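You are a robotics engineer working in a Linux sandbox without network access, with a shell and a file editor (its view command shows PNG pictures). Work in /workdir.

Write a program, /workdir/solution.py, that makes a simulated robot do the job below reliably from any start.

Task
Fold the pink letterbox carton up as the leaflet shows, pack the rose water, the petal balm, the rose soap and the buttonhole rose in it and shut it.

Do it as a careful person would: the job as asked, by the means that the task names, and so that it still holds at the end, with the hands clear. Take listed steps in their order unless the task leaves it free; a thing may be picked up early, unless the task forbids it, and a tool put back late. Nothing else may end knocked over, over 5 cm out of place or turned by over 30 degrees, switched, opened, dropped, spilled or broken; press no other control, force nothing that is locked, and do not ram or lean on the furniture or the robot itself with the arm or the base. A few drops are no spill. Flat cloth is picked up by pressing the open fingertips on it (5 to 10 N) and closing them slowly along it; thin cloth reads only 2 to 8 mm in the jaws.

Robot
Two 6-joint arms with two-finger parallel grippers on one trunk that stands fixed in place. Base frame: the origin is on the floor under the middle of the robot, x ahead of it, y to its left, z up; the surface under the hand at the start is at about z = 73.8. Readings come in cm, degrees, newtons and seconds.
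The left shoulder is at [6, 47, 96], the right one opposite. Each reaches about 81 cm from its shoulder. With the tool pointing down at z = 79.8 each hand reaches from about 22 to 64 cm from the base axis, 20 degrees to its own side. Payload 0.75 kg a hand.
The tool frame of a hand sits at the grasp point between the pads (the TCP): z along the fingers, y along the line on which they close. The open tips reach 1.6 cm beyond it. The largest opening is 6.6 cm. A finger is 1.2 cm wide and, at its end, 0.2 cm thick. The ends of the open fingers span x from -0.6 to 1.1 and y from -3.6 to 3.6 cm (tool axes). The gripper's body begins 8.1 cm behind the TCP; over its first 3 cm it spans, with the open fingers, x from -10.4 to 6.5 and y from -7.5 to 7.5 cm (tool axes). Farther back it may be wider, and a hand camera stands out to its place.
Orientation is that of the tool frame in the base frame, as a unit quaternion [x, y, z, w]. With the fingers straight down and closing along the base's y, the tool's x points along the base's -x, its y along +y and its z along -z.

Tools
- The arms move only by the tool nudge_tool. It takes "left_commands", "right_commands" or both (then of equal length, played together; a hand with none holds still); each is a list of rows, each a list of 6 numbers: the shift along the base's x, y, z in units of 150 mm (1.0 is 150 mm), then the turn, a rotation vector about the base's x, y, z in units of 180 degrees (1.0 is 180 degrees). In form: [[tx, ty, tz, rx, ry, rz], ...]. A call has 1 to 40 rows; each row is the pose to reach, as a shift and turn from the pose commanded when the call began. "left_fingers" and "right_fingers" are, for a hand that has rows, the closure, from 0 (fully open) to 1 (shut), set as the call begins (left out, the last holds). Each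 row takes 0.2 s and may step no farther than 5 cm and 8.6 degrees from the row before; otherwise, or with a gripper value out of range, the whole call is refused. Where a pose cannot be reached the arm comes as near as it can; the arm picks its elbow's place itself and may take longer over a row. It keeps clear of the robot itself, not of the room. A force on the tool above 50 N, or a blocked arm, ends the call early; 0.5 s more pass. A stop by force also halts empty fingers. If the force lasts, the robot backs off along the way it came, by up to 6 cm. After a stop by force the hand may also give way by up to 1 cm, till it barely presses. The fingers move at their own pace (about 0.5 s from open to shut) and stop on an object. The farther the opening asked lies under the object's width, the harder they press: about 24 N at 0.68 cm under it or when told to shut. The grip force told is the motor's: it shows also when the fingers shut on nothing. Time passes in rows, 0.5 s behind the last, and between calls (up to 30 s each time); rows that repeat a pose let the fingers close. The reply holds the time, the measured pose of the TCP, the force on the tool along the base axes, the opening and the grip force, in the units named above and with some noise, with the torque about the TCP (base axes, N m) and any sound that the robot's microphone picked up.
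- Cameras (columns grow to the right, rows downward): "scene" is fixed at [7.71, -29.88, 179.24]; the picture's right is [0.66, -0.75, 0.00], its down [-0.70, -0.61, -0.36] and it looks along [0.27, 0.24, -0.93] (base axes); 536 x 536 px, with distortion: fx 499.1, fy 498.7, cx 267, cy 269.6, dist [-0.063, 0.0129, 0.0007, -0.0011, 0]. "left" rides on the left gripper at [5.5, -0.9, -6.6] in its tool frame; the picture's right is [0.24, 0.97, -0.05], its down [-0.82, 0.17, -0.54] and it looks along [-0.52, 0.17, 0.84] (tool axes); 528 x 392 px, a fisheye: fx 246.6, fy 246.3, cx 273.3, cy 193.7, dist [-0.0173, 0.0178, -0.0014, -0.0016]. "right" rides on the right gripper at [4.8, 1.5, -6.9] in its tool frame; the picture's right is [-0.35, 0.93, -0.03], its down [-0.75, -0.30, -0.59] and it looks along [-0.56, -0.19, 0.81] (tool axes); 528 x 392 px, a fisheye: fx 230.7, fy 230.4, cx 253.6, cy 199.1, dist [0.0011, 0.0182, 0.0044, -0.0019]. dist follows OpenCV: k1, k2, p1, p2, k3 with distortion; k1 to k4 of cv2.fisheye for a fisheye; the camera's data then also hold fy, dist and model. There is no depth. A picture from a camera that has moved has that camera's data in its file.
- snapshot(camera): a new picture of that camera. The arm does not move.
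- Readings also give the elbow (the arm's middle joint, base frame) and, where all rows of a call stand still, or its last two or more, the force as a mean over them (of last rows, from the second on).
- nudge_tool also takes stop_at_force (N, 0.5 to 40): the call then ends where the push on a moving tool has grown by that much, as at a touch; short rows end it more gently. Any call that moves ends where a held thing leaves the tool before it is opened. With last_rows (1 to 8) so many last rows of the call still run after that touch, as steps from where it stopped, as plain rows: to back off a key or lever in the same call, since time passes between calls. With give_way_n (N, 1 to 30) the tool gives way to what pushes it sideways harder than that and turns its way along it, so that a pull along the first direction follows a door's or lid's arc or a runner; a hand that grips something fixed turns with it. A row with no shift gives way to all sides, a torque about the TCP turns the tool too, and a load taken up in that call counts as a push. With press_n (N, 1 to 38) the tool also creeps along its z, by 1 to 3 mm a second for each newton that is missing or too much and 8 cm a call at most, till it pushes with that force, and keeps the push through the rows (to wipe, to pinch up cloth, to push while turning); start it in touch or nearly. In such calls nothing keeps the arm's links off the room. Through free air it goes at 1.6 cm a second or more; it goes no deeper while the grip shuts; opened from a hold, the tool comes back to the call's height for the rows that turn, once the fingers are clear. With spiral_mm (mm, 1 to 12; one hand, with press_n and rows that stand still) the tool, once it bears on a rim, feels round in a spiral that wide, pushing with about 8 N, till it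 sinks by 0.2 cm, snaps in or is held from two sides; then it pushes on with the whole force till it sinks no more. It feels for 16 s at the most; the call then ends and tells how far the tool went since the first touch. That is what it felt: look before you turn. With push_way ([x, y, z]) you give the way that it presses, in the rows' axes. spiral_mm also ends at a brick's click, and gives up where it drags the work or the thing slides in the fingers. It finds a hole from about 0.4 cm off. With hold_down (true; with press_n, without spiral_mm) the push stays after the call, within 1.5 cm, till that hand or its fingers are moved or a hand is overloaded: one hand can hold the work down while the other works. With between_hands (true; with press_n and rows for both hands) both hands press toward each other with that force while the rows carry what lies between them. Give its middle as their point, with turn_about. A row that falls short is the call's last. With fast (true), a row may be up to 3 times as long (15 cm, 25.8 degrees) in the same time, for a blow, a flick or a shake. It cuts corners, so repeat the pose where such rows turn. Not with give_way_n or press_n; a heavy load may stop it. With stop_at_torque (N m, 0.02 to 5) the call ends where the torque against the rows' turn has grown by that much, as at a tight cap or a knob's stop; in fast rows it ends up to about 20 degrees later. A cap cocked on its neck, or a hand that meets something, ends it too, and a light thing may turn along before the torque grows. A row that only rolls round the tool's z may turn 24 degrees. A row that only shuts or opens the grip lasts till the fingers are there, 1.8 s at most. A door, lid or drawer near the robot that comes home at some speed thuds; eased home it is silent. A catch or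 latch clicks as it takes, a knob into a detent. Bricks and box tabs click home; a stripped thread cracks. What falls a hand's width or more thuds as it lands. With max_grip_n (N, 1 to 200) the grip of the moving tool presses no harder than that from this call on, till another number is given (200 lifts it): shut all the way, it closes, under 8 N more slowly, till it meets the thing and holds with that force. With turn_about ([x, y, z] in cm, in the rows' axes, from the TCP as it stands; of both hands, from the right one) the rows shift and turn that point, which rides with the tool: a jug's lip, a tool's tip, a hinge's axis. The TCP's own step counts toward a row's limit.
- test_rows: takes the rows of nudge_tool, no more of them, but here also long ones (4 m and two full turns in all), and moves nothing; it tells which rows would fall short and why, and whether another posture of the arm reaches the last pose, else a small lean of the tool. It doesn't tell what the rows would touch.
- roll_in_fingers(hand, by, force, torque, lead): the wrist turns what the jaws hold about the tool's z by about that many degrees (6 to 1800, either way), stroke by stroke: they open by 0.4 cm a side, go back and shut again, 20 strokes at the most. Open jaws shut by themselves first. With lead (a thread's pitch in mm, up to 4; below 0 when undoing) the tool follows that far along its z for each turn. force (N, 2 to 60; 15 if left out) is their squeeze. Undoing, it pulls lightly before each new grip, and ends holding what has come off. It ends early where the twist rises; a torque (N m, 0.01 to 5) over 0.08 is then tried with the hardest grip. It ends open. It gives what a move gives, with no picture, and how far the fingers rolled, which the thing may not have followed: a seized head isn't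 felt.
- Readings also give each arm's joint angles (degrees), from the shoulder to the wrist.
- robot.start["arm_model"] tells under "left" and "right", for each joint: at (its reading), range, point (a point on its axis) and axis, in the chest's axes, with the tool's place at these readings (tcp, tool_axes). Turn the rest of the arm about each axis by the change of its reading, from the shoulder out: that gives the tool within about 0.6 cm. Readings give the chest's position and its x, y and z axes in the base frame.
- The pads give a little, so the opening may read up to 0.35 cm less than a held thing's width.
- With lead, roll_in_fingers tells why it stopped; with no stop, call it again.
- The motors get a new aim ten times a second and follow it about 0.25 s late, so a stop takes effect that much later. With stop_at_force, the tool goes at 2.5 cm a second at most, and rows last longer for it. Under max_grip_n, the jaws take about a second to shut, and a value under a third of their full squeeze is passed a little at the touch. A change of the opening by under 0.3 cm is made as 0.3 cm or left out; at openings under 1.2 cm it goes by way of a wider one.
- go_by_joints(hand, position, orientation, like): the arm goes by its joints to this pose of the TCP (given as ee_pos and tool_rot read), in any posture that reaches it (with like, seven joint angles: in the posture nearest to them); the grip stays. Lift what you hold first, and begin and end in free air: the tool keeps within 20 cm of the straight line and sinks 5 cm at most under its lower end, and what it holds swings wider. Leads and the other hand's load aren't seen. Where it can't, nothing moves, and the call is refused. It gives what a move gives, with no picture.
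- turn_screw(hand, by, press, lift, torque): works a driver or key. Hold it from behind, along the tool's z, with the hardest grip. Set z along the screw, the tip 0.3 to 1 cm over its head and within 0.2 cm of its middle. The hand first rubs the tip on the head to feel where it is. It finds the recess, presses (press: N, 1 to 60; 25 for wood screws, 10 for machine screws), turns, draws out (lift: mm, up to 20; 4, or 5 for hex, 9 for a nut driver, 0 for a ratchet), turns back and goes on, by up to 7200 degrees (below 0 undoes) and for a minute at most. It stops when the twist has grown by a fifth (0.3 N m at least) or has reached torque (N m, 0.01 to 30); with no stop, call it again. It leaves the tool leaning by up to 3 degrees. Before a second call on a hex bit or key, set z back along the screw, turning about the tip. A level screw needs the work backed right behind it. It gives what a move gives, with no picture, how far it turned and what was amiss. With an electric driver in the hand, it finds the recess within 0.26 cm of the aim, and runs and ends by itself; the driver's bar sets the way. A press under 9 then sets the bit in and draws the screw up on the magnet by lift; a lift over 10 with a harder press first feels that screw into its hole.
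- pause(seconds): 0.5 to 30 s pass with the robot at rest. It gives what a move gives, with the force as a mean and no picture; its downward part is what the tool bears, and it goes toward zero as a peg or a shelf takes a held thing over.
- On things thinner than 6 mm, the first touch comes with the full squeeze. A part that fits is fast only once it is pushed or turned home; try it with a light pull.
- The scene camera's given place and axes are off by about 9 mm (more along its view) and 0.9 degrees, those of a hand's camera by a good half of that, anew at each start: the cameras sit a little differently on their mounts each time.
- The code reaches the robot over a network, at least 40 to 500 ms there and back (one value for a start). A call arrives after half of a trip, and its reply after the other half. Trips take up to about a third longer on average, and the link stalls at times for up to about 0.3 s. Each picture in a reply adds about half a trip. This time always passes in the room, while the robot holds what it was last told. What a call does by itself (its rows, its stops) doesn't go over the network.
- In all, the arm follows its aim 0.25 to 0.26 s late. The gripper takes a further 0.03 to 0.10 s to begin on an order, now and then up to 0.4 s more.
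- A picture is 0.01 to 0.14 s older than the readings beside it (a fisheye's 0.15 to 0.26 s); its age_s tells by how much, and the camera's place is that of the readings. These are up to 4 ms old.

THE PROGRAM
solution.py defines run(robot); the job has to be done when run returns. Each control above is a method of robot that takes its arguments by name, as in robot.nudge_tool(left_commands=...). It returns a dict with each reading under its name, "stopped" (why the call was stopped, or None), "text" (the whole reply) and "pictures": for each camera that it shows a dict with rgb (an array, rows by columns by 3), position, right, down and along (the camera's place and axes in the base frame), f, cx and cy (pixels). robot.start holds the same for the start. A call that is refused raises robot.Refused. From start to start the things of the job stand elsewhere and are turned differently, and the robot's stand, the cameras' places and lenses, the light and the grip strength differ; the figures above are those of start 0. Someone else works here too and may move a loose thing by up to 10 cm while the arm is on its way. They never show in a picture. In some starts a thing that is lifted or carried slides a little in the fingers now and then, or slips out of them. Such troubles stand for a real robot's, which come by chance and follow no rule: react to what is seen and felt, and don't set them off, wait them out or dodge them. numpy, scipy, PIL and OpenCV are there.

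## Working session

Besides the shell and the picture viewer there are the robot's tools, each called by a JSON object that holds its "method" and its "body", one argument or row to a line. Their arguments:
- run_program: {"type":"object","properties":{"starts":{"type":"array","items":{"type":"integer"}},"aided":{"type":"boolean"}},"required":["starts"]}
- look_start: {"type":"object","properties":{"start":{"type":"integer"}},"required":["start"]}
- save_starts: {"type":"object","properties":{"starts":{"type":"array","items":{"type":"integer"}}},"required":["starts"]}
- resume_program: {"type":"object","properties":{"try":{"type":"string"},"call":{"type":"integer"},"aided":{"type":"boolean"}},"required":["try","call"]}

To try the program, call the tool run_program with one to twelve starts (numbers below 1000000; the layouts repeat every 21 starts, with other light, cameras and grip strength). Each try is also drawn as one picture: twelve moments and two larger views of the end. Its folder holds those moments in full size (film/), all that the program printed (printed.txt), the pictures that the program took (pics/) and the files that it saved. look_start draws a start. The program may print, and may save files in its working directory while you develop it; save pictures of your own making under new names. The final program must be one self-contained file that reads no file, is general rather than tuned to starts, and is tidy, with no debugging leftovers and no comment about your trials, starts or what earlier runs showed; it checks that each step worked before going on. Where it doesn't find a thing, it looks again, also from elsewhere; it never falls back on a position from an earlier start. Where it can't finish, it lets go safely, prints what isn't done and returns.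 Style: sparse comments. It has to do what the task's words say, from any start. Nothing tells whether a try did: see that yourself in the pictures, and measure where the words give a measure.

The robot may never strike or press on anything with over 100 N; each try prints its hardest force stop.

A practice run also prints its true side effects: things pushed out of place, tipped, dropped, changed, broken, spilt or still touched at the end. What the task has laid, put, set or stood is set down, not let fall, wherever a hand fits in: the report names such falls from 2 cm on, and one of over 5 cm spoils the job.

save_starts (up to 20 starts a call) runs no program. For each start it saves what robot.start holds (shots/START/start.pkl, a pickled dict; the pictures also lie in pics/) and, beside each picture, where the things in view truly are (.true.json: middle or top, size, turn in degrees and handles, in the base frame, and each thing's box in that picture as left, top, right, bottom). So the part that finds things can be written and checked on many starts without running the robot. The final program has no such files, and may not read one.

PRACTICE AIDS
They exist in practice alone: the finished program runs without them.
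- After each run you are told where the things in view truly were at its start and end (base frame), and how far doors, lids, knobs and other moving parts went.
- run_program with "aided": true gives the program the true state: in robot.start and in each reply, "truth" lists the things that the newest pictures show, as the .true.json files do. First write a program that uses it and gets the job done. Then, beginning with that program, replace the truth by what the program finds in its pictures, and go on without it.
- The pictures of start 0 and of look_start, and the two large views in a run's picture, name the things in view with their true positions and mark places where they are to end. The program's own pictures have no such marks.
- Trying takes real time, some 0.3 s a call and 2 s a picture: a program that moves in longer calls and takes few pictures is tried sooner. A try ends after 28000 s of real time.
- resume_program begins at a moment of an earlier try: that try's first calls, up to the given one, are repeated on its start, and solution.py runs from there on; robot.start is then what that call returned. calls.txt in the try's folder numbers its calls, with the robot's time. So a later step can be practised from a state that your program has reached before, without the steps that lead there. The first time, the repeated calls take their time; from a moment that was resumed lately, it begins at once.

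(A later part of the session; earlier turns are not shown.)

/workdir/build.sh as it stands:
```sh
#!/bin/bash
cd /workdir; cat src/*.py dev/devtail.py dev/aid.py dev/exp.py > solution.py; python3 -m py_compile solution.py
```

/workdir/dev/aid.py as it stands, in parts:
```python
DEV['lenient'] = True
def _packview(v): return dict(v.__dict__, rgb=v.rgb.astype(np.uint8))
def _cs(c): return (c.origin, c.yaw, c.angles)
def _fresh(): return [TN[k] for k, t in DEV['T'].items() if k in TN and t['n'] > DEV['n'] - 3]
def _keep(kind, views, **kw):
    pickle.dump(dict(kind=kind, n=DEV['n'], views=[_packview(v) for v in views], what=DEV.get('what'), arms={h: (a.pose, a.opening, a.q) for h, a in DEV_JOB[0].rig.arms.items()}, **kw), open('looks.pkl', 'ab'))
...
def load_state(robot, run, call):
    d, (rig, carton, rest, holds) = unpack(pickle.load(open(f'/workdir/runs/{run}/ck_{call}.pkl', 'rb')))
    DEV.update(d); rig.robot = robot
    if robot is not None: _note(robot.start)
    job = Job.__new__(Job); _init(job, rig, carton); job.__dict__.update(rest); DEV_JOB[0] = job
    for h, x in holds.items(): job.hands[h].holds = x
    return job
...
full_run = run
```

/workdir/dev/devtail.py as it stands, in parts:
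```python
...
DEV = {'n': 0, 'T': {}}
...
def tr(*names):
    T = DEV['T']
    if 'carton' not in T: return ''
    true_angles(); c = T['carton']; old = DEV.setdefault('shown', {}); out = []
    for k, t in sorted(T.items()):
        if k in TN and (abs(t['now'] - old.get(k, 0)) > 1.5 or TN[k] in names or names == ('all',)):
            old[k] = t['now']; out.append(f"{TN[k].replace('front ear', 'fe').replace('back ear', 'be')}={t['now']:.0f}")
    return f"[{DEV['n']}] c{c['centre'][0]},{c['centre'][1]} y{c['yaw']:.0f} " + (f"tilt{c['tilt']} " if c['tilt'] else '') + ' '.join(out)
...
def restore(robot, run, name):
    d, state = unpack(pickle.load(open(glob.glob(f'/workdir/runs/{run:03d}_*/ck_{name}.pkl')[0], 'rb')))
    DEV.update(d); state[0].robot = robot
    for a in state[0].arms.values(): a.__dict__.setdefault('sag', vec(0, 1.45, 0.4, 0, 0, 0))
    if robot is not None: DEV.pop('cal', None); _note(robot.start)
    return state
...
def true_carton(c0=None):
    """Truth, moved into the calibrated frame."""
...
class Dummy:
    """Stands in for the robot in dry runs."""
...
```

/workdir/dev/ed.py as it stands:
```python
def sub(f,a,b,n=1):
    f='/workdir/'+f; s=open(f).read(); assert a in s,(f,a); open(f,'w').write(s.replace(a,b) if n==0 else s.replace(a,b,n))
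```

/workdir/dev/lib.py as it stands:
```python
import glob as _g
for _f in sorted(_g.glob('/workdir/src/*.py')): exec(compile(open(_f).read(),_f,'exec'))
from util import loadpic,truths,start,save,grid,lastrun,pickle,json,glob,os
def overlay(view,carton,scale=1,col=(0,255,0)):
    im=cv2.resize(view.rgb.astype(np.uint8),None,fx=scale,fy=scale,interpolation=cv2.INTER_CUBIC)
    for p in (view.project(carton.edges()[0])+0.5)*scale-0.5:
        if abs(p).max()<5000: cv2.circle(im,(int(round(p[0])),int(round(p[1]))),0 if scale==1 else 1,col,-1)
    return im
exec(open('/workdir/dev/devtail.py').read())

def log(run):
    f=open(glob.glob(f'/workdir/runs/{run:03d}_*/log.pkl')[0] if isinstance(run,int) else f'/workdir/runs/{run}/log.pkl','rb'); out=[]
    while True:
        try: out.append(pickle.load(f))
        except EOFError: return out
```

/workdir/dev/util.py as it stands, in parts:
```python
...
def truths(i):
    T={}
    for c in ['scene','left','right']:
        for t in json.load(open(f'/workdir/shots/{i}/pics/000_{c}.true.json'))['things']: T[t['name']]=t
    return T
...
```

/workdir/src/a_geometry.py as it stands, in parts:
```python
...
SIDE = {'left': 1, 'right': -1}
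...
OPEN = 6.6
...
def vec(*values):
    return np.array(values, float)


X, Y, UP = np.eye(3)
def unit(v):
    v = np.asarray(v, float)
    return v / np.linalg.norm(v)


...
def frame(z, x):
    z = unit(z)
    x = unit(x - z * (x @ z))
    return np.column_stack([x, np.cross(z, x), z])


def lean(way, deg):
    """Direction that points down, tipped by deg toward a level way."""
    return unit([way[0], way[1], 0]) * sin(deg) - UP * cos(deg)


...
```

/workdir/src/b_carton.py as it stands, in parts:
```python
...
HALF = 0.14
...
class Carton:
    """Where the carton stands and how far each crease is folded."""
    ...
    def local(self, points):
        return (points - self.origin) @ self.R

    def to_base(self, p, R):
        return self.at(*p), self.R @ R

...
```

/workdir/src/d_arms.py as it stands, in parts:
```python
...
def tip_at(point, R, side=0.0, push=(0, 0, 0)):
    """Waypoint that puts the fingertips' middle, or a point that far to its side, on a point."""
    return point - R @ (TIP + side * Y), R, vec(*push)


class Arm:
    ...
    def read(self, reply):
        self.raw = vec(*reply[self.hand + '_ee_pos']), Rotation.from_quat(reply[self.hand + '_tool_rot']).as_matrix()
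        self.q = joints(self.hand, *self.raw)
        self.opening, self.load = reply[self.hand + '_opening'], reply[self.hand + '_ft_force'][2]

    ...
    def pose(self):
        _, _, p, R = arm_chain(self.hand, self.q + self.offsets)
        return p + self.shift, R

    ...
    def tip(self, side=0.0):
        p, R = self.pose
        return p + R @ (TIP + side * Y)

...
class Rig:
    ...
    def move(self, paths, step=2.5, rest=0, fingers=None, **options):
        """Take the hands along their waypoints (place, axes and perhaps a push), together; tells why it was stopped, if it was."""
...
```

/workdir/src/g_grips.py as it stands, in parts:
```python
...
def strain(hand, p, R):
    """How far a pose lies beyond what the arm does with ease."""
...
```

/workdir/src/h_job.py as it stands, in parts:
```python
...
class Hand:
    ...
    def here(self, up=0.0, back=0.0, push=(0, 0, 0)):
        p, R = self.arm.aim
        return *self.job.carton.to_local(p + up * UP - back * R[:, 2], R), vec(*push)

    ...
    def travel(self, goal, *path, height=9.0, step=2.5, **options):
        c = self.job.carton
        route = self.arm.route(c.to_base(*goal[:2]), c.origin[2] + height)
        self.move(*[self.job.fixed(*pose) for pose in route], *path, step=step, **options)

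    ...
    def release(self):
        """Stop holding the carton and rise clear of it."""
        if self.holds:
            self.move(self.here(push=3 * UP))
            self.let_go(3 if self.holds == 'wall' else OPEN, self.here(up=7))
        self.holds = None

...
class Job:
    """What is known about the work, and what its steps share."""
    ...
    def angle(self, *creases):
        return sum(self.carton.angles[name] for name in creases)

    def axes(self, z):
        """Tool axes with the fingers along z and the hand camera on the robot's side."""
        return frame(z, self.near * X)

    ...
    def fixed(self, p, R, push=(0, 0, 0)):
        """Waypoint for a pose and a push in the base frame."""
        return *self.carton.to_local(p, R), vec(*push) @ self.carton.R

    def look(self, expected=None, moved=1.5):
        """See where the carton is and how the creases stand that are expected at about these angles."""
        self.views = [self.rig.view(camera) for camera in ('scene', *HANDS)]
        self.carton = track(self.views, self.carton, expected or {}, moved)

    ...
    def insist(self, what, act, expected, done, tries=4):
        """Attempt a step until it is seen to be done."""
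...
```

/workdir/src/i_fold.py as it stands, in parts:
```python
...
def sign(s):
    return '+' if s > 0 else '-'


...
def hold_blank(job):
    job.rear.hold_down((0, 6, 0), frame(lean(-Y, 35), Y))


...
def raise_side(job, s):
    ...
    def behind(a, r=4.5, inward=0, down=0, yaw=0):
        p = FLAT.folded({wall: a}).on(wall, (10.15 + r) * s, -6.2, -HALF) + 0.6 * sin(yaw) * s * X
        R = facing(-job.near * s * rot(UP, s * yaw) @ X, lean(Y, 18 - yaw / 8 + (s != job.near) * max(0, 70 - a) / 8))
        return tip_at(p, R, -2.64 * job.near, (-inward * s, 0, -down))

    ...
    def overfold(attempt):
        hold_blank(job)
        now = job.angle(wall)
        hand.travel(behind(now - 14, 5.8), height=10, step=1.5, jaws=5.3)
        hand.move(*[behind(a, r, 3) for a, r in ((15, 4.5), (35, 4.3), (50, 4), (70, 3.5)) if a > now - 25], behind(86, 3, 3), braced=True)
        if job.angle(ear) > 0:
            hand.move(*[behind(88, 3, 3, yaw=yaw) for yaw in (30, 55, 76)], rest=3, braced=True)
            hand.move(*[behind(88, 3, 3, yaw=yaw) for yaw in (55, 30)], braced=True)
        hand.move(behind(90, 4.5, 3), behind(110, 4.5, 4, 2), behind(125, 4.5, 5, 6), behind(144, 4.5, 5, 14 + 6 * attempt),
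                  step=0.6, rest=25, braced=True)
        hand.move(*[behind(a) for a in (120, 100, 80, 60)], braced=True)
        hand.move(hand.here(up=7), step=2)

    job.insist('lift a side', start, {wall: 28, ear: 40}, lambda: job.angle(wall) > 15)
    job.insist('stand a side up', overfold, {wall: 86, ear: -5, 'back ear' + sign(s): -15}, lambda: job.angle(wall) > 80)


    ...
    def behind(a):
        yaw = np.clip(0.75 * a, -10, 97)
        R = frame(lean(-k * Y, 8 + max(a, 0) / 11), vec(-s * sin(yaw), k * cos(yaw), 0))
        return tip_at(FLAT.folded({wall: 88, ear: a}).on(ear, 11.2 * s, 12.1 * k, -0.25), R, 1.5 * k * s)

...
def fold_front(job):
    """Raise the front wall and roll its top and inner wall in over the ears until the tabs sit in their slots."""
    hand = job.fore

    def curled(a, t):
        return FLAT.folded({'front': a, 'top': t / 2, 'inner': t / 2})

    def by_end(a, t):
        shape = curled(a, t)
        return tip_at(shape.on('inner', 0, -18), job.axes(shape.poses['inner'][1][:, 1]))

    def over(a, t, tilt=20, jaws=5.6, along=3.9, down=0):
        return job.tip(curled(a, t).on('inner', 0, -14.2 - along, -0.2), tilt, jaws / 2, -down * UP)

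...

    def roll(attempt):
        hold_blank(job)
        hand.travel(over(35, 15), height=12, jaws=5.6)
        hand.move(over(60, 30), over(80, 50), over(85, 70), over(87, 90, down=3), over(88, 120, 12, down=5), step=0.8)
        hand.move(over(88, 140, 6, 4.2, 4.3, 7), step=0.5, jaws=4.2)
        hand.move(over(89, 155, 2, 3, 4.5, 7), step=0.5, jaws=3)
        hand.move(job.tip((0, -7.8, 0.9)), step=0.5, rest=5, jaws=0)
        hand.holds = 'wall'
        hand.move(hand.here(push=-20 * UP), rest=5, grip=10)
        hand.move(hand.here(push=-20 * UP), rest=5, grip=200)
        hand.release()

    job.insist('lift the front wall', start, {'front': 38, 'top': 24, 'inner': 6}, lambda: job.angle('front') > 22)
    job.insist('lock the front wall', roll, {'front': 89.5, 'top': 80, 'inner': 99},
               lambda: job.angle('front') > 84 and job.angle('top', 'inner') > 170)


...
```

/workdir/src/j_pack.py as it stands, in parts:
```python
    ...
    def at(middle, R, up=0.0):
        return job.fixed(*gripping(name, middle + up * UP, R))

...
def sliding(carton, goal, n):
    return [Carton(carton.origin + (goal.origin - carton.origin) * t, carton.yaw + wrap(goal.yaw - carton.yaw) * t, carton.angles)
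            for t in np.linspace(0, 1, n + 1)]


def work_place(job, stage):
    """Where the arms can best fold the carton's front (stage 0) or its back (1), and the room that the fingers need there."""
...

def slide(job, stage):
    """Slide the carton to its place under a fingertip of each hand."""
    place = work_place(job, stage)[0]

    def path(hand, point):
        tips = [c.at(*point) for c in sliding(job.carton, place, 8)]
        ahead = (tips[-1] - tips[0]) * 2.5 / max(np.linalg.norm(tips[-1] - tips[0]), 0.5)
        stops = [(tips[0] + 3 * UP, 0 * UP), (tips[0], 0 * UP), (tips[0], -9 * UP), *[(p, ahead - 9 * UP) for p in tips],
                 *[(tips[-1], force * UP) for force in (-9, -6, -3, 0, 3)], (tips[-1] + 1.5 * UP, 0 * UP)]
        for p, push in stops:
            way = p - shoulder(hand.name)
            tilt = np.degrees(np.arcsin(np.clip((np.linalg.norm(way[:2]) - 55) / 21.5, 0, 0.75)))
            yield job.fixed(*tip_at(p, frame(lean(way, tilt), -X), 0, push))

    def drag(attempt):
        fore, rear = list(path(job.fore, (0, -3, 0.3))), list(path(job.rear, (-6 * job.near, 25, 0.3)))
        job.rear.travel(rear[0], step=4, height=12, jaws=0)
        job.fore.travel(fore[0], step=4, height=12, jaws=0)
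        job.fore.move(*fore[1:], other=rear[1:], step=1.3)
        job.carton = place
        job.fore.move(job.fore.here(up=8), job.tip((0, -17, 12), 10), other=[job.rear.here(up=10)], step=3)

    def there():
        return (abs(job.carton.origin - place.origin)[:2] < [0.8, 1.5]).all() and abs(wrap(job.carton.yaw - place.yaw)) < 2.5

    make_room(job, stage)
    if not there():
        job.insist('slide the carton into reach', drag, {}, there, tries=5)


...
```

```bash
cd /workdir && cat > dev/exp.py <<'E'
def run(robot):
    job=load_state(robot,'075_start6',59); h=job.fore
    way=1
    for tag,R,side,jaws,N,step in (('closed vert',job.axes(-UP),0,0,9,1.3),('open vert',job.axes(-UP),0,OPEN,9,1.3),('closed N20',job.axes(-UP),0,0,20,1.3),('closed N4',job.axes(-UP),0,0,4,1.3),
            ('closed slow',job.axes(-UP),0,0,9,.25),('closed fast',job.axes(-UP),0,0,9,4),('leanY30',job.axes(lean(Y,30)),0,0,9,1.3),('leanY30 back',job.axes(lean(Y,30)),0,0,9,1.3),
            ('xlean',frame(lean(Y,25),-Y),0,OPEN,9,1.3),('xlean back',frame(lean(Y,25),-Y),0,OPEN,9,1.3),('diag',job.axes(-UP),0,0,9,1.3),('diag',job.axes(-UP),0,0,9,1.3)):
        c0=job.carton=true_carton(); d=unit(X+Y)*way if tag=='diag' else Y*way; p=vec(0,5,.3)-4*d; q=p+8*d
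        h.travel(tip_at(p+2*UP,R),jaws=jaws,height=3)
        h.move(tip_at(p,R),tip_at(p,R,0,-N*UP),tip_at(p,R,0,-N*UP+.6*N*d))
        a=h.arm.tip()
        h.move(tip_at(q,R,0,-N*UP+.6*N*d),step=step)
        print(tag,'tip',(h.arm.tip()-a).round(1),'carton',(true_carton().origin-c0.origin).round(1),DEV['last']['right_ft_force'])
        h.move(tip_at(q,R),tip_at(q+2*UP,R)); way=-way
E
./build.sh
```

```text
(no output)
```

{"method": "resume_program", "body": {
  "try": "075_start6",
  "call": 59,
  "aided": true
}}

```text
start 6: the program ran to its end; ended at 229 s after 48 calls; force stops 0; side effects: none; picture: runs/076_start6/film.png
truly, at the start (base frame, cm): pink letterbox carton middle [43.1, -16.2, 75.0], turned -5.0 degrees; rose water middle [67.7, 18.5, 76.1], turned 51.0 degrees; pink letterbox carton inside top [43.1, -16.0, 75.1], turned -5.0 degrees; petal balm middle [27.4, -35.7, 76.1], turned -78.0 degrees; rose soap middle [33.7, 18.3, 75.9], turned -154.0 degrees; buttonhole rose middle [40.9, -50.9, 77.4], turned -90.0 degrees; pink letterbox carton left lid wing middle [33.4, 6.3, 75.0], turned to 0.0 degrees (shut 90.0, open 0.0); pink letterbox carton left back ear middle [31.3, -4.3, 75.0], turned to 0.0 degrees (shut 90.0, open 0.0); pink letterbox carton lid middle [45.1, 4.8, 75.0], turned to 0.0 degrees (shut 90.0, open 0.0); pink letterbox carton back wall middle [44.1, -5.4, 75.0], turned to -0.0 degrees (shut 90.0, open 0.0); pink letterbox carton inner wall middle [41.5, -32.9, 75.0], turned to -0.0 degrees (shut 90.0, open 0.0); pink letterbox carton wall top middle [41.7, -30.0, 75.0], turned to -0.0 degrees (shut 90.0, open 0.0); pink letterbox carton lid flap middle [46.0, 14.6, 75.0], turned to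 0.0 degrees (shut 90.0, open 0.0); pink letterbox carton front wall middle [42.0, -27.0, 75.0], turned to -0.0 degrees (shut 90.0, open 0.0); pink letterbox carton left front ear middle [29.3, -25.7, 75.0], turned to -0.0 degrees (shut 90.0, open 0.0); pink letterbox carton left side middle [30.3, -15.0, 75.0], turned to 0.0 degrees (shut 90.0, open 0.0)
truly, at the end (base frame, cm): pink letterbox carton middle [41.5, -29.2, 75.0], turned -7.0 degrees; rose water middle [67.7, 18.5, 76.1], turned 51.0 degrees; pink letterbox carton inside top [41.5, -29.0, 75.1], turned -7.0 degrees; petal balm middle [26.1, -43.5, 76.1], turned -85.0 degrees; rose soap middle [54.2, 31.7, 75.9], turned 161.0 degrees; buttonhole rose middle [40.9, -50.9, 77.4], turned -90.0 degrees; pink letterbox carton back wall middle [42.8, -18.4, 75.0], turned to -0.0 degrees (shut 90.0, open 0.0); pink letterbox carton left side middle [28.8, -27.6, 75.0], turned to 0.1 degrees (shut 90.0, open 0.0); pink letterbox carton left back ear middle [30.1, -16.9, 75.0], turned to 0.1 degrees (shut 90.0, open 0.0); pink letterbox carton right side middle [54.2, -30.7, 75.0], turned to 0.1 degrees (shut 90.0, open 0.0); pink letterbox carton front wall middle [40.2, -39.9, 75.0], turned to 0.0 degrees (shut 90.0, open 0.0); pink letterbox carton right back ear middle [55.5, -20.1, 75.0], turned to 0.1 degrees (shut 90.0, open 0.0); pink letterbox carton lid middle [44.1, -8.2, 75.0], turned to 0.0 degrees (shut 90.0, open 0.0); pink letterbox carton wall top middle [39.8, -42.9, 75.0], turned to 0.0 degrees (shut 90.0, open 0.0); pink letterbox carton left front ear middle [27.5, -38.3, 75.0], turned to 0.2 degrees (shut 90.0, open 0.0); pink letterbox carton right front ear middle [52.9, -41.4, 75.0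], turned to 0.1 degrees (shut 90.0, open 0.0)
truly, parts that move: pink letterbox carton left lid wing turns from 90 (shut) to 0 (open) degrees: 0 at the start, 0 to 0 on the way, 0 at the end; pink letterbox carton left back ear turns from 90 (shut) to 0 (open) degrees: 0 at the start, 0 to 0.1 on the way, 0.1 at the end; pink letterbox carton lid turns from 90 (shut) to 0 (open) degrees: 0 at the start, 0 to 0.1 on the way, 0 at the end; pink letterbox carton back wall turns from 90 (shut) to 0 (open) degrees: -0 at the start, -0 to -0 on the way, -0 at the end; pink letterbox carton inner wall turns from 90 (shut) to 0 (open) degrees: -0 at the start, -0 to -0 on the way, 0 at the end; pink letterbox carton wall top turns from 90 (shut) to 0 (open) degrees: -0 at the start, -0 to -0 on the way, 0 at the end; pink letterbox carton lid flap turns from 90 (shut) to 0 (open) degrees: 0 at the start, 0 to 0 on the way, 0 at the end; pink letterbox carton front wall turns from 90 (shut) to 0 (open) degrees: -0 at the start, -0 to 0.1 on the way, 0 at the end
closed vert tip [0.6 8.  0. ] carton [0.1 1.6 0. ] [-8.7, -13.6, 9.9]
open vert tip [-0.5 -8.2  0.1] carton [-0.1 -1.7  0. ] [7.9, 9.9, 1.8]
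closed N20 tip [ 0.3  8.5 -0. ] carton [0.1 1.7 0. ] [-8.6, -15.8, 20.7]
closed N4 tip [-0.7 -8.   0. ] carton [-0.1 -2.   0. ] [9.4, 8.6, -1.4]
closed slow tip [0.7 8.2 0. ] carton [0.  1.1 0. ] [-9.2, -13.7, 10.6]
closed fast tip [-0.6 -8.2  0. ] carton [-0.2 -2.4  0. ] [9.1, 9.7, 2.0]
leanY30 tip [0.6 8.1 0. ] carton [0.2 2.4 0. ] [-6.1, -8.2, 10.7]
leanY30 back tip [-0.8 -8.3  0. ] carton [-0.7 -7.4  0. ] [8.1, 7.1, 0.3]
xlean tip [0.7 8.  0. ] carton [0.2 2.  0. ] [-6.7, -9.0, 13.4]
xlean back tip [-0.8 -8.4  0. ] carton [-0.8 -7.8  0. ] [6.5, 6.6, 2.7]
diag tip [ 6.3  5.  -0. ] carton [1.6 1.3 0. ] [-10.9, -7.7, 9.9]
diag tip [-6.5 -5.2  0. ] carton [-1.9 -1.5  0. ] [9.7, 6.6, 0.7]
```

```bash
cd /workdir
cd dev && python3 - <<'E'
from ed import sub
s=open('/workdir/src/j_pack.py').read()
a=s.index('def slide('); b=s.index('    def there():')
s=s[:a]+'''def towing(job, hand, place, creases):
    """Waypoints on which the corner of a fingertip catches in one of the creases (X, Y, direction across) and takes the carton along."""
    def option(x, y, across, R):
        point = vec(x * job.near, y, 0.3)
        way = job.carton.local(place.at(*point)) - point + 1e-3
        corner = R @ (vec(0.48, 0.2, 0) * np.sign(-R[2]))
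        tips = [c.at(*point - 0.5 * np.sign(way @ across) * across) - corner for c in sliding(job.carton, place, 6)]
        ahead = job.carton.R @ unit(way)
        end = tips[-1] + 0.4 * ahead
        stops = [(tips[0] + 3 * UP, 0 * UP), (tips[0], 0 * UP), (tips[0], -8 * UP), *[(p, 4 * ahead - 8 * UP) for p in tips],
                 *[(end, force * UP) for force in (-8, -6, -3, 0, 3)], (end + 1.5 * UP, 0 * UP)]
        cost = sum(strain(hand.name, *tip_at(p, R)[:2]) for p in tips) - abs(unit(way) @ across) + R[2, 2] - abs(y - 6) / 50
        return cost, [job.fixed(*tip_at(p, R, 0, push)) for p, push in stops]

    leans = [frame(lean(vec(x, -SIDE[hand.name]), tilt), -X) for x in (1, -1) for tilt in (24, 32, 40)]
    return min((option(*crease, R) for crease in creases for R in leans), key=lambda option: option[0])[1]


def slide(job, stage):
    """Slide the carton to its place under a fingertip of each hand."""
    place = work_place(job, stage)[0]

    def drag(attempt):
        fore = towing(job, job.fore, place, [(0, 8.15, Y)] if stage else [(0, -8.15, Y), (-10.15, -5, X), (10.15, -5, X)])
        rear = towing(job, job.rear, place, [(-4, 28.7, Y), (-9.7, 25, X), (-9.7, 17, X), (-6, 13.45, Y)][:4 - 3 * stage])
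        job.rear.travel(rear[0], step=4, height=12, jaws=0)
        job.fore.travel(fore[0], step=4, height=12, jaws=0)
        job.fore.move(*fore[1:], other=rear[1:])
        job.carton = place
        job.fore.move(job.fore.here(up=8), job.tip((0, -17, 12), 10), other=[job.rear.here(up=10)], step=3)

'''+s[b:]
open('/workdir/src/j_pack.py','w').write(s)
sub('src/i_fold.py','''        hand.move(behind(90, 4.5, 3), behind(110, 4.5, 4, 2), behind(125, 4.5, 5, 6), behind(144, 4.5, 5, 14 + 6 * attempt),
                  step=0.6, rest=25, braced=True)
        hand.move(*[behind(a) for a in (120, 100, 80, 60)], braced=True)
''','''        end = 158 + 4 * attempt
        hand.move(behind(90, 4.5, 3), behind(110, 4.5, 4, 2), behind(125, 4.5, 5, 5), behind(142, 4.5, 5, 11), behind(end, 4.5, 5, 18),
                  step=0.6, braced=True)
        short = hand.arm.pose[0][2] - hand.arm.aim[0][2]
        hand.move(behind(end, 4.5, 5, 18 + np.clip(12 * short, -6, 12)), rest=22, braced=True)
        print('  side', short.round(2), (hand.arm.pose[0][2] - hand.arm.aim[0][2]).round(2), hand.arm.load, tr())  # dev
        hand.move(*[behind(a) for a in (140, 120, 100, 80, 65)], braced=True)
''')
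sub('src/i_fold.py',"{wall: 86, ear: -5, 'back ear' + sign(s): -15}, lambda: job.angle(wall) > 80)","{wall: 90, ear: -4, 'back ear' + sign(s): -7}, lambda: job.angle(wall) > 85)")
sub('src/i_fold.py','''    def roll(attempt):
        hold_blank(job)
        hand.travel(over(35, 15), height=12, jaws=5.6)
        hand.move(over(60, 30), over(80, 50), over(85, 70), over(87, 90, down=3), over(88, 120, 12, down=5), step=0.8)
''','''    def rolled():
        return job.angle('front') > 84 and job.angle('top', 'inner') > 170

    def roll():
        hold_blank(job)
        curl = job.angle('top', 'inner')
        hand.travel(over(job.angle('front') - 3, curl - 13), height=12, jaws=5.6)
        hand.move(*[over(a, max(t, curl), down=down) for a, t, down in ((60, 30, 0), (80, 50, 0), (85, 70, 0), (87, 90, 3))],
                  over(88, 120, 12, down=5), step=0.8)
''')
sub('src/i_fold.py','''        hand.move(job.tip((0, -7.8, 0.9)), step=0.5, rest=5, jaws=0)
        hand.holds = 'wall'
        hand.move(hand.here(push=-20 * UP), rest=5, grip=10)
        hand.move(hand.here(push=-20 * UP), rest=5, grip=200)
        hand.release()
''','''        hand.move(job.tip((0, -7.8, 1.8)), step=0.5, rest=4, jaws=0)
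        hand.holds = 'wall'
        hand.move(hand.here(), job.tip((0, -7.8, 1), push=-16 * UP), step=0.2, rest=5, grip=6)
        print('  slid', job.carton.local(hand.arm.tip()), hand.arm.opening, tr())  # dev
        hand.release()
        job.look(locked)

    def lock(attempt):
        if not rolled():
            roll()
        if rolled():
            hand.travel(job.tip((0, -7.6, 7)), height=7, jaws=0)
            hand.move(job.tip((0, -7.6, 5.7)), job.tip((0, -7.6, 5.6), push=-15 * UP), step=0.5, rest=15)
            print('  press', job.carton.local(hand.arm.tip()), hand.arm.load, tr())  # dev
            hand.move(job.tip((0, -7.6, 5.7)), job.tip((0, -7.6, 9)))
''')
sub('src/i_fold.py','''    job.insist('lock the front wall', roll, {'front': 89.5, 'top': 80, 'inner': 99},
               lambda: job.angle('front') > 84 and job.angle('top', 'inner') > 170)''','''    job.insist('lock the front wall', lock, locked, rolled)''')
sub('src/i_fold.py','''    hand = job.fore

    def curled''','''    hand, locked = job.fore, {'front': 89.5, 'top': 85, 'inner': 94, 'side+': 90, 'side-': 90, 'front ear+': 90, 'front ear-': 90}

    def curled''')
sub('dev/aid.py',"DEV['lenient'] = True","""DEV['lenient'] = True
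import builtins
def print(*a, **k):
    with open('trace.txt', 'a') as f: builtins.print(*a, **k, file=f)
    if a and str(a[0]).startswith(('Not done', 'Nothing', 'The carton')): builtins.print(*a)""")
E
cat > /workdir/dev/exp.py <<'E'
def run(robot):
    full_run(robot)
E
cat > /workdir/t.sh <<'E'
#!/bin/bash
# t.sh RUN [grep pattern]
for d in /workdir/runs/$1*; do echo "== $(basename $d)"; grep -vE "WHY|left hand\): the force" $d/trace.txt | grep -E "${2:-.}" | cut -c1-${3:-150}; done
E
chmod +x /workdir/t.sh; cd /workdir; ./build.sh; head -1 runs/075*/printed.txt | grep cal; cd dev; python3 - <<'E'
from lib import *
rig,c=restore(Dummy(),30,'cal')
for i in range(21):
    t=truths(i)['pink letterbox carton']; c=Carton(vec(*t['centre'])-HALF*UP,t['yaw']); job=Job(rig,c); out=''
    for stage in (0,1)[:1+(i<2)]:
        place=work_place(job,stage)[0]
        for h,cr in ((job.fore,[(0, 8.15, Y)] if stage else [(0, -8.15, Y), (-10.15, -5, X), (10.15, -5, X)]),(job.rear,[(-4, 28.7, Y), (-9.7, 25, X), (-9.7, 17, X), (-6, 13.45, Y)][:4 - 3 * stage])):
            w=towing(job,h,place,cr); out+=f' {w[1][0][:2].round()} {w[1][1][:2,2].round(1)} {max(strain(h.name,*job.carton.to_base(*x[:2])) for x in w):.1f};'
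        job.carton=place
    print(i,out)
E
```

```text
cal 20 [3.  3.8 4.5] (array([ 0.03,  0.02, 73.74]), np.float64(0.5272801768999784))
cal 20 [ 6.8  6.8 19. ] (array([ 0.07, -0.41, 74.73]), np.float64(-0.4167716182770107))
cal 18 [2.6 2.8 3.4] (array([-0.3 ,  0.1 , 73.98]), np.float64(-0.04284685496222096))
cal 20 [1.8 2.4 3. ] (array([-0.07, -0.43, 74.97]), np.float64(-0.06725568554884376))
cal 20 [1.9 2.3 2.4] (array([-0.23, -0.03, 74.85]), np.float64(-0.11527640026926633))
cal 20 [1.9 2.1 2.9] (array([-0.02,  0.35, 74.84]), np.float64(0.1020143914433902))
0  [-0. -8.] [0.1 0.4] 0.0; [-6. 14.] [ 0.4 -0.1] 0.4; [-0.  7.] [-0.3  0.3] 0.0; [-4. 28.] [ 0.3 -0.3] 0.0;
1  [-0. -9.] [0.1 0.4] 0.0; [-10.  25.] [-0.1 -0.4] 0.0; [-0.  7.] [-0.3  0.3] 0.0; [-4. 28.] [ 0.3 -0.3] 0.0;
2  [10. -5.] [0.  0.4] 0.0; [-4. 29.] [ 0.4 -0. ] 0.0;
3  [-0. -8.] [-0.4  0.1] 0.4; [-5. 29.] [ 0.5 -0.1] 0.0;
4  [ 9. -5.] [0.3 0.3] 0.0; [-10.  25.] [-0.3 -0.3] 0.0;
5  [-0. -9.] [0.3 0.3] 0.0; [-4. 29.] [-0.3 -0.3] 0.0;
6  [ 0. -9.] [-0.3  0.3] 0.0; [ 4. 29.] [ 0.3 -0.3] 0.0;
7  [ 0. -9.] [-0.3  0.2] 0.0; [ 4. 29.] [-0.2 -0.3] 0.4;
8  [ 0. -9.] [-0.   0.4] 0.0; [10. 25.] [-0.4 -0. ] 0.0;
9  [-0. -8.] [-0.4  0.2] 0.2; [-4. 29.] [ 0.4 -0.2] 0.0;
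10  [10. -5.] [0.1 0.4] 0.0; [-4. 29.] [ 0.4 -0.1] 0.0;
11  [ 9. -5.] [0.2 0.3] 0.0; [-4. 29.] [ 0.3 -0.2] 0.0;
12  [-0. -9.] [0.3 0.3] 0.0; [-4. 28.] [ 0.3 -0.3] 0.0;
13  [-10.  -5.] [-0.2  0.3] 0.0; [-10.  25.] [-0.3 -0.2] 0.0;
14  [-0. -8.] [0.3 0.3] 0.0; [-4. 29.] [ 0.3 -0.3] 0.0;
15  [-10.  -5.] [-0.2  0.4] 0.0; [-10.  25.] [-0.4 -0.2] 0.0;
16  [-0. -8.] [0.3 0.3] 0.0; [-4. 29.] [ 0.3 -0.3] 0.0;
17  [-0. -8.] [-0.4  0.2] 0.1; [-4. 29.] [ 0.4 -0.2] 0.0;
18  [ 9. -5.] [0.2 0.3] 0.0; [-10.  25.] [ 0.3 -0.2] 0.0;
19  [-0. -8.] [-0.3  0.3] 0.1; [-4. 30.] [-0.3 -0.3] 0.0;
20  [-0. -9.] [0.2 0.4] 0.0; [-4. 28.] [ 0.4 -0.2] 0.0;
```

```bash
cd /workdir && wc -l src/*.py dev/*.py && cat build.sh && cat dev/exp.py && cat t.sh && cat dev/aid.py
```

```text
   168 src/a_geometry.py
    98 src/b_carton.py
    68 src/c_blank.py
   177 src/d_arms.py
    84 src/e_calibrate.py
    65 src/g_grips.py
   163 src/h_job.py
   264 src/i_fold.py
   159 src/j_pack.py
    71 src/k_shut.py
    37 src/l_run.py
    70 dev/aid.py
    27 dev/base0.py
    75 dev/base1.py
   103 dev/devtail.py
     2 dev/ed.py
     2 dev/exp.py
    38 dev/exp_side.py
    48 dev/feas.py
    13 dev/feas2.py
    53 dev/fit1.py
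    25 dev/kincal.py
    15 dev/lib.py
    50 dev/model1.py
   234 dev/steps.py
   234 dev/steps_073.py
    34 dev/util.py
  2377 total
#!/bin/bash
cd /workdir; cat src/*.py dev/devtail.py dev/aid.py dev/exp.py > solution.py; python3 -m py_compile solution.py
def run(robot):
    full_run(robot)
#!/bin/bash
# t.sh RUN [grep pattern]
for d in /workdir/runs/$1*; do echo "== $(basename $d)"; grep -vE "WHY|left hand\): the force" $d/trace.txt | grep -E "${2:-.}" | cut -c1-${3:-150}; done
DEV['lenient'] = True
import builtins
def print(*a, **k):
    with open('trace.txt', 'a') as f: builtins.print(*a, **k, file=f)
    if a and str(a[0]).startswith(('Not done', 'Nothing', 'The carton')): builtins.print(*a)
def _packview(v): return dict(v.__dict__, rgb=v.rgb.astype(np.uint8))
def _cs(c): return (c.origin, c.yaw, c.angles)
def _fresh(): return [TN[k] for k, t in DEV['T'].items() if k in TN and t['n'] > DEV['n'] - 3]
def _keep(kind, views, **kw):
    pickle.dump(dict(kind=kind, n=DEV['n'], views=[_packview(v) for v in views], what=DEV.get('what'), arms={h: (a.pose, a.opening, a.q) for h, a in DEV_JOB[0].rig.arms.items()}, **kw), open('looks.pkl', 'ab'))
DEV_JOB = [None]
def true_gift(name, table):
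    t = DEV['T'][name]; p = vec(*t['centre']) + DEV['ref'][0]; p[2] = table
    a = t['yaw'] - 90 * (name == ROSE); hint = DEV_JOB[0].gifts.get(name, (0, 0))[1]
    return p, a + 180 * (name == ROSE and cos(a - hint) < 0)
def _aided(): return 'carton' in DEV['T']
USE = {'track': False, 'gifts': False}
_track = globals().get('track'); _find_gifts = globals().get('find_gifts'); _locate_gift = globals().get('locate_gift')
def track(views, carton, expected, *a, **k):
    t = true_carton(carton) if _aided() else None
    c = _track(views, carton, expected, *a, **k) if USE['track'] else t
    _keep('track', views, prior=_cs(carton), expected=expected, truth=t and _cs(t), fresh=_fresh(), found=_cs(c))
    err = ''
    if t and c is not t:
        d = t.local(c.origin)[:2]
        err = ' ERR' + (f' {d.round(2)} {wrap(c.yaw - t.yaw):.1f}' if np.linalg.norm(d) > .25 or abs(wrap(c.yaw - t.yaw)) > 1.2 else '') + ''.join(f' {n}={c.angles[n]:.0f}/{t.angles[n]:.0f}' for n in _fresh() if abs(c.angles[n] - t.angles[n]) > (4 if n in expected else 10))
    print(f"{DEV['last']['time_s']:.0f}s {DEV.get('what', '')[:14]}", tr(*expected) if t else f"[{DEV['n']}] " + ' '.join(f'{n}={c.angles[n]:.0f}' for n in expected), err * (len(err) > 4))
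    return c
def find_gifts(views, carton, *a, **k):
    t = {n: true_gift(n, carton.origin[2]) for n in GIFTS} if _aided() else None
    g = _find_gifts(views, carton, *a, **k) if USE['gifts'] else t
    _keep('gifts', [], truth=t, found=g, raw={n: DEV['T'].get(n) for n in GIFTS})
    if t and g is not t:
        for n in t:
            if n not in g or np.linalg.norm((g[n][0] - t[n][0])[:2]) > 1.5: print('  GIFT ERR', n, g.get(n), t[n])
    return g
def locate_gift(name, view, middle, carton, *a, **k):
    t = true_gift(name, carton.origin[2]) if _aided() else None
    _keep('close', [view], name=name, prior=middle, truth=t, carton=_cs(carton), raw=DEV['T'].get(name))
    g = _locate_gift(name, view, middle, carton, *a, **k) if USE['gifts'] else t
    print(f"  [{DEV['n']}] {name[-5:]} at {g[0][:2].round(1)} {g[1]:.0f}", f'err {(g[0] - t[0])[:2].round(1)} {wrap(g[1] - t[1]):.0f}' if t and g is not t else '')
    return g
if 'bare_table' not in globals():
    def bare_table(views, carton): return lambda discs, r: float(discs[:, 0].max() + r < 60)
_init = Job.__init__
def _devinit(self, *a):
    _init(self, *a); DEV_JOB[0] = self
    if _aided(): true_carton(self.carton)
    if 'calfit' in DEV: print('cal', len(DEV['calfit'][1]), np.sort(DEV['calfit'][1])[-3:].round(1), DEV.get('ref'))
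    save_state('cal')
Job.__init__ = _devinit
def save_state(name):
    job = DEV_JOB[0]; DEV.pop('cal', None); out, globals()['print'] = print, lambda *a, **k: None
    job.rig.scene.rgb = None
    checkpoint(f"{DEV['n']}", job.rig, job.carton, {k: v for k, v in job.__dict__.items() if k not in ('rig', 'carton', 'hands', 'fore', 'rear', 'views')}, {h: x.holds for h, x in job.hands.items()})
    globals()['print'] = out
def load_state(robot, run, call):
    d, (rig, carton, rest, holds) = unpack(pickle.load(open(f'/workdir/runs/{run}/ck_{call}.pkl', 'rb')))
    DEV.update(d); rig.robot = robot
    if robot is not None: _note(robot.start)
    job = Job.__new__(Job); _init(job, rig, carton); job.__dict__.update(rest); DEV_JOB[0] = job
    for h, x in holds.items(): job.hands[h].holds = x
    return job
_insist, _until = Job.insist, Job.until
def _devinsist(self, what, *a, **k):
    DEV['what'] = what; _insist(self, what, *a, **k); save_state(what); DEV['what'] = ''
def _devuntil(self, what, *a, **k):
    DEV['what'] = what; _until(self, what, *a, **k); save_state(what); DEV['what'] = ''
Job.insist, Job.until = _devinsist, _devuntil
full_run = run
```

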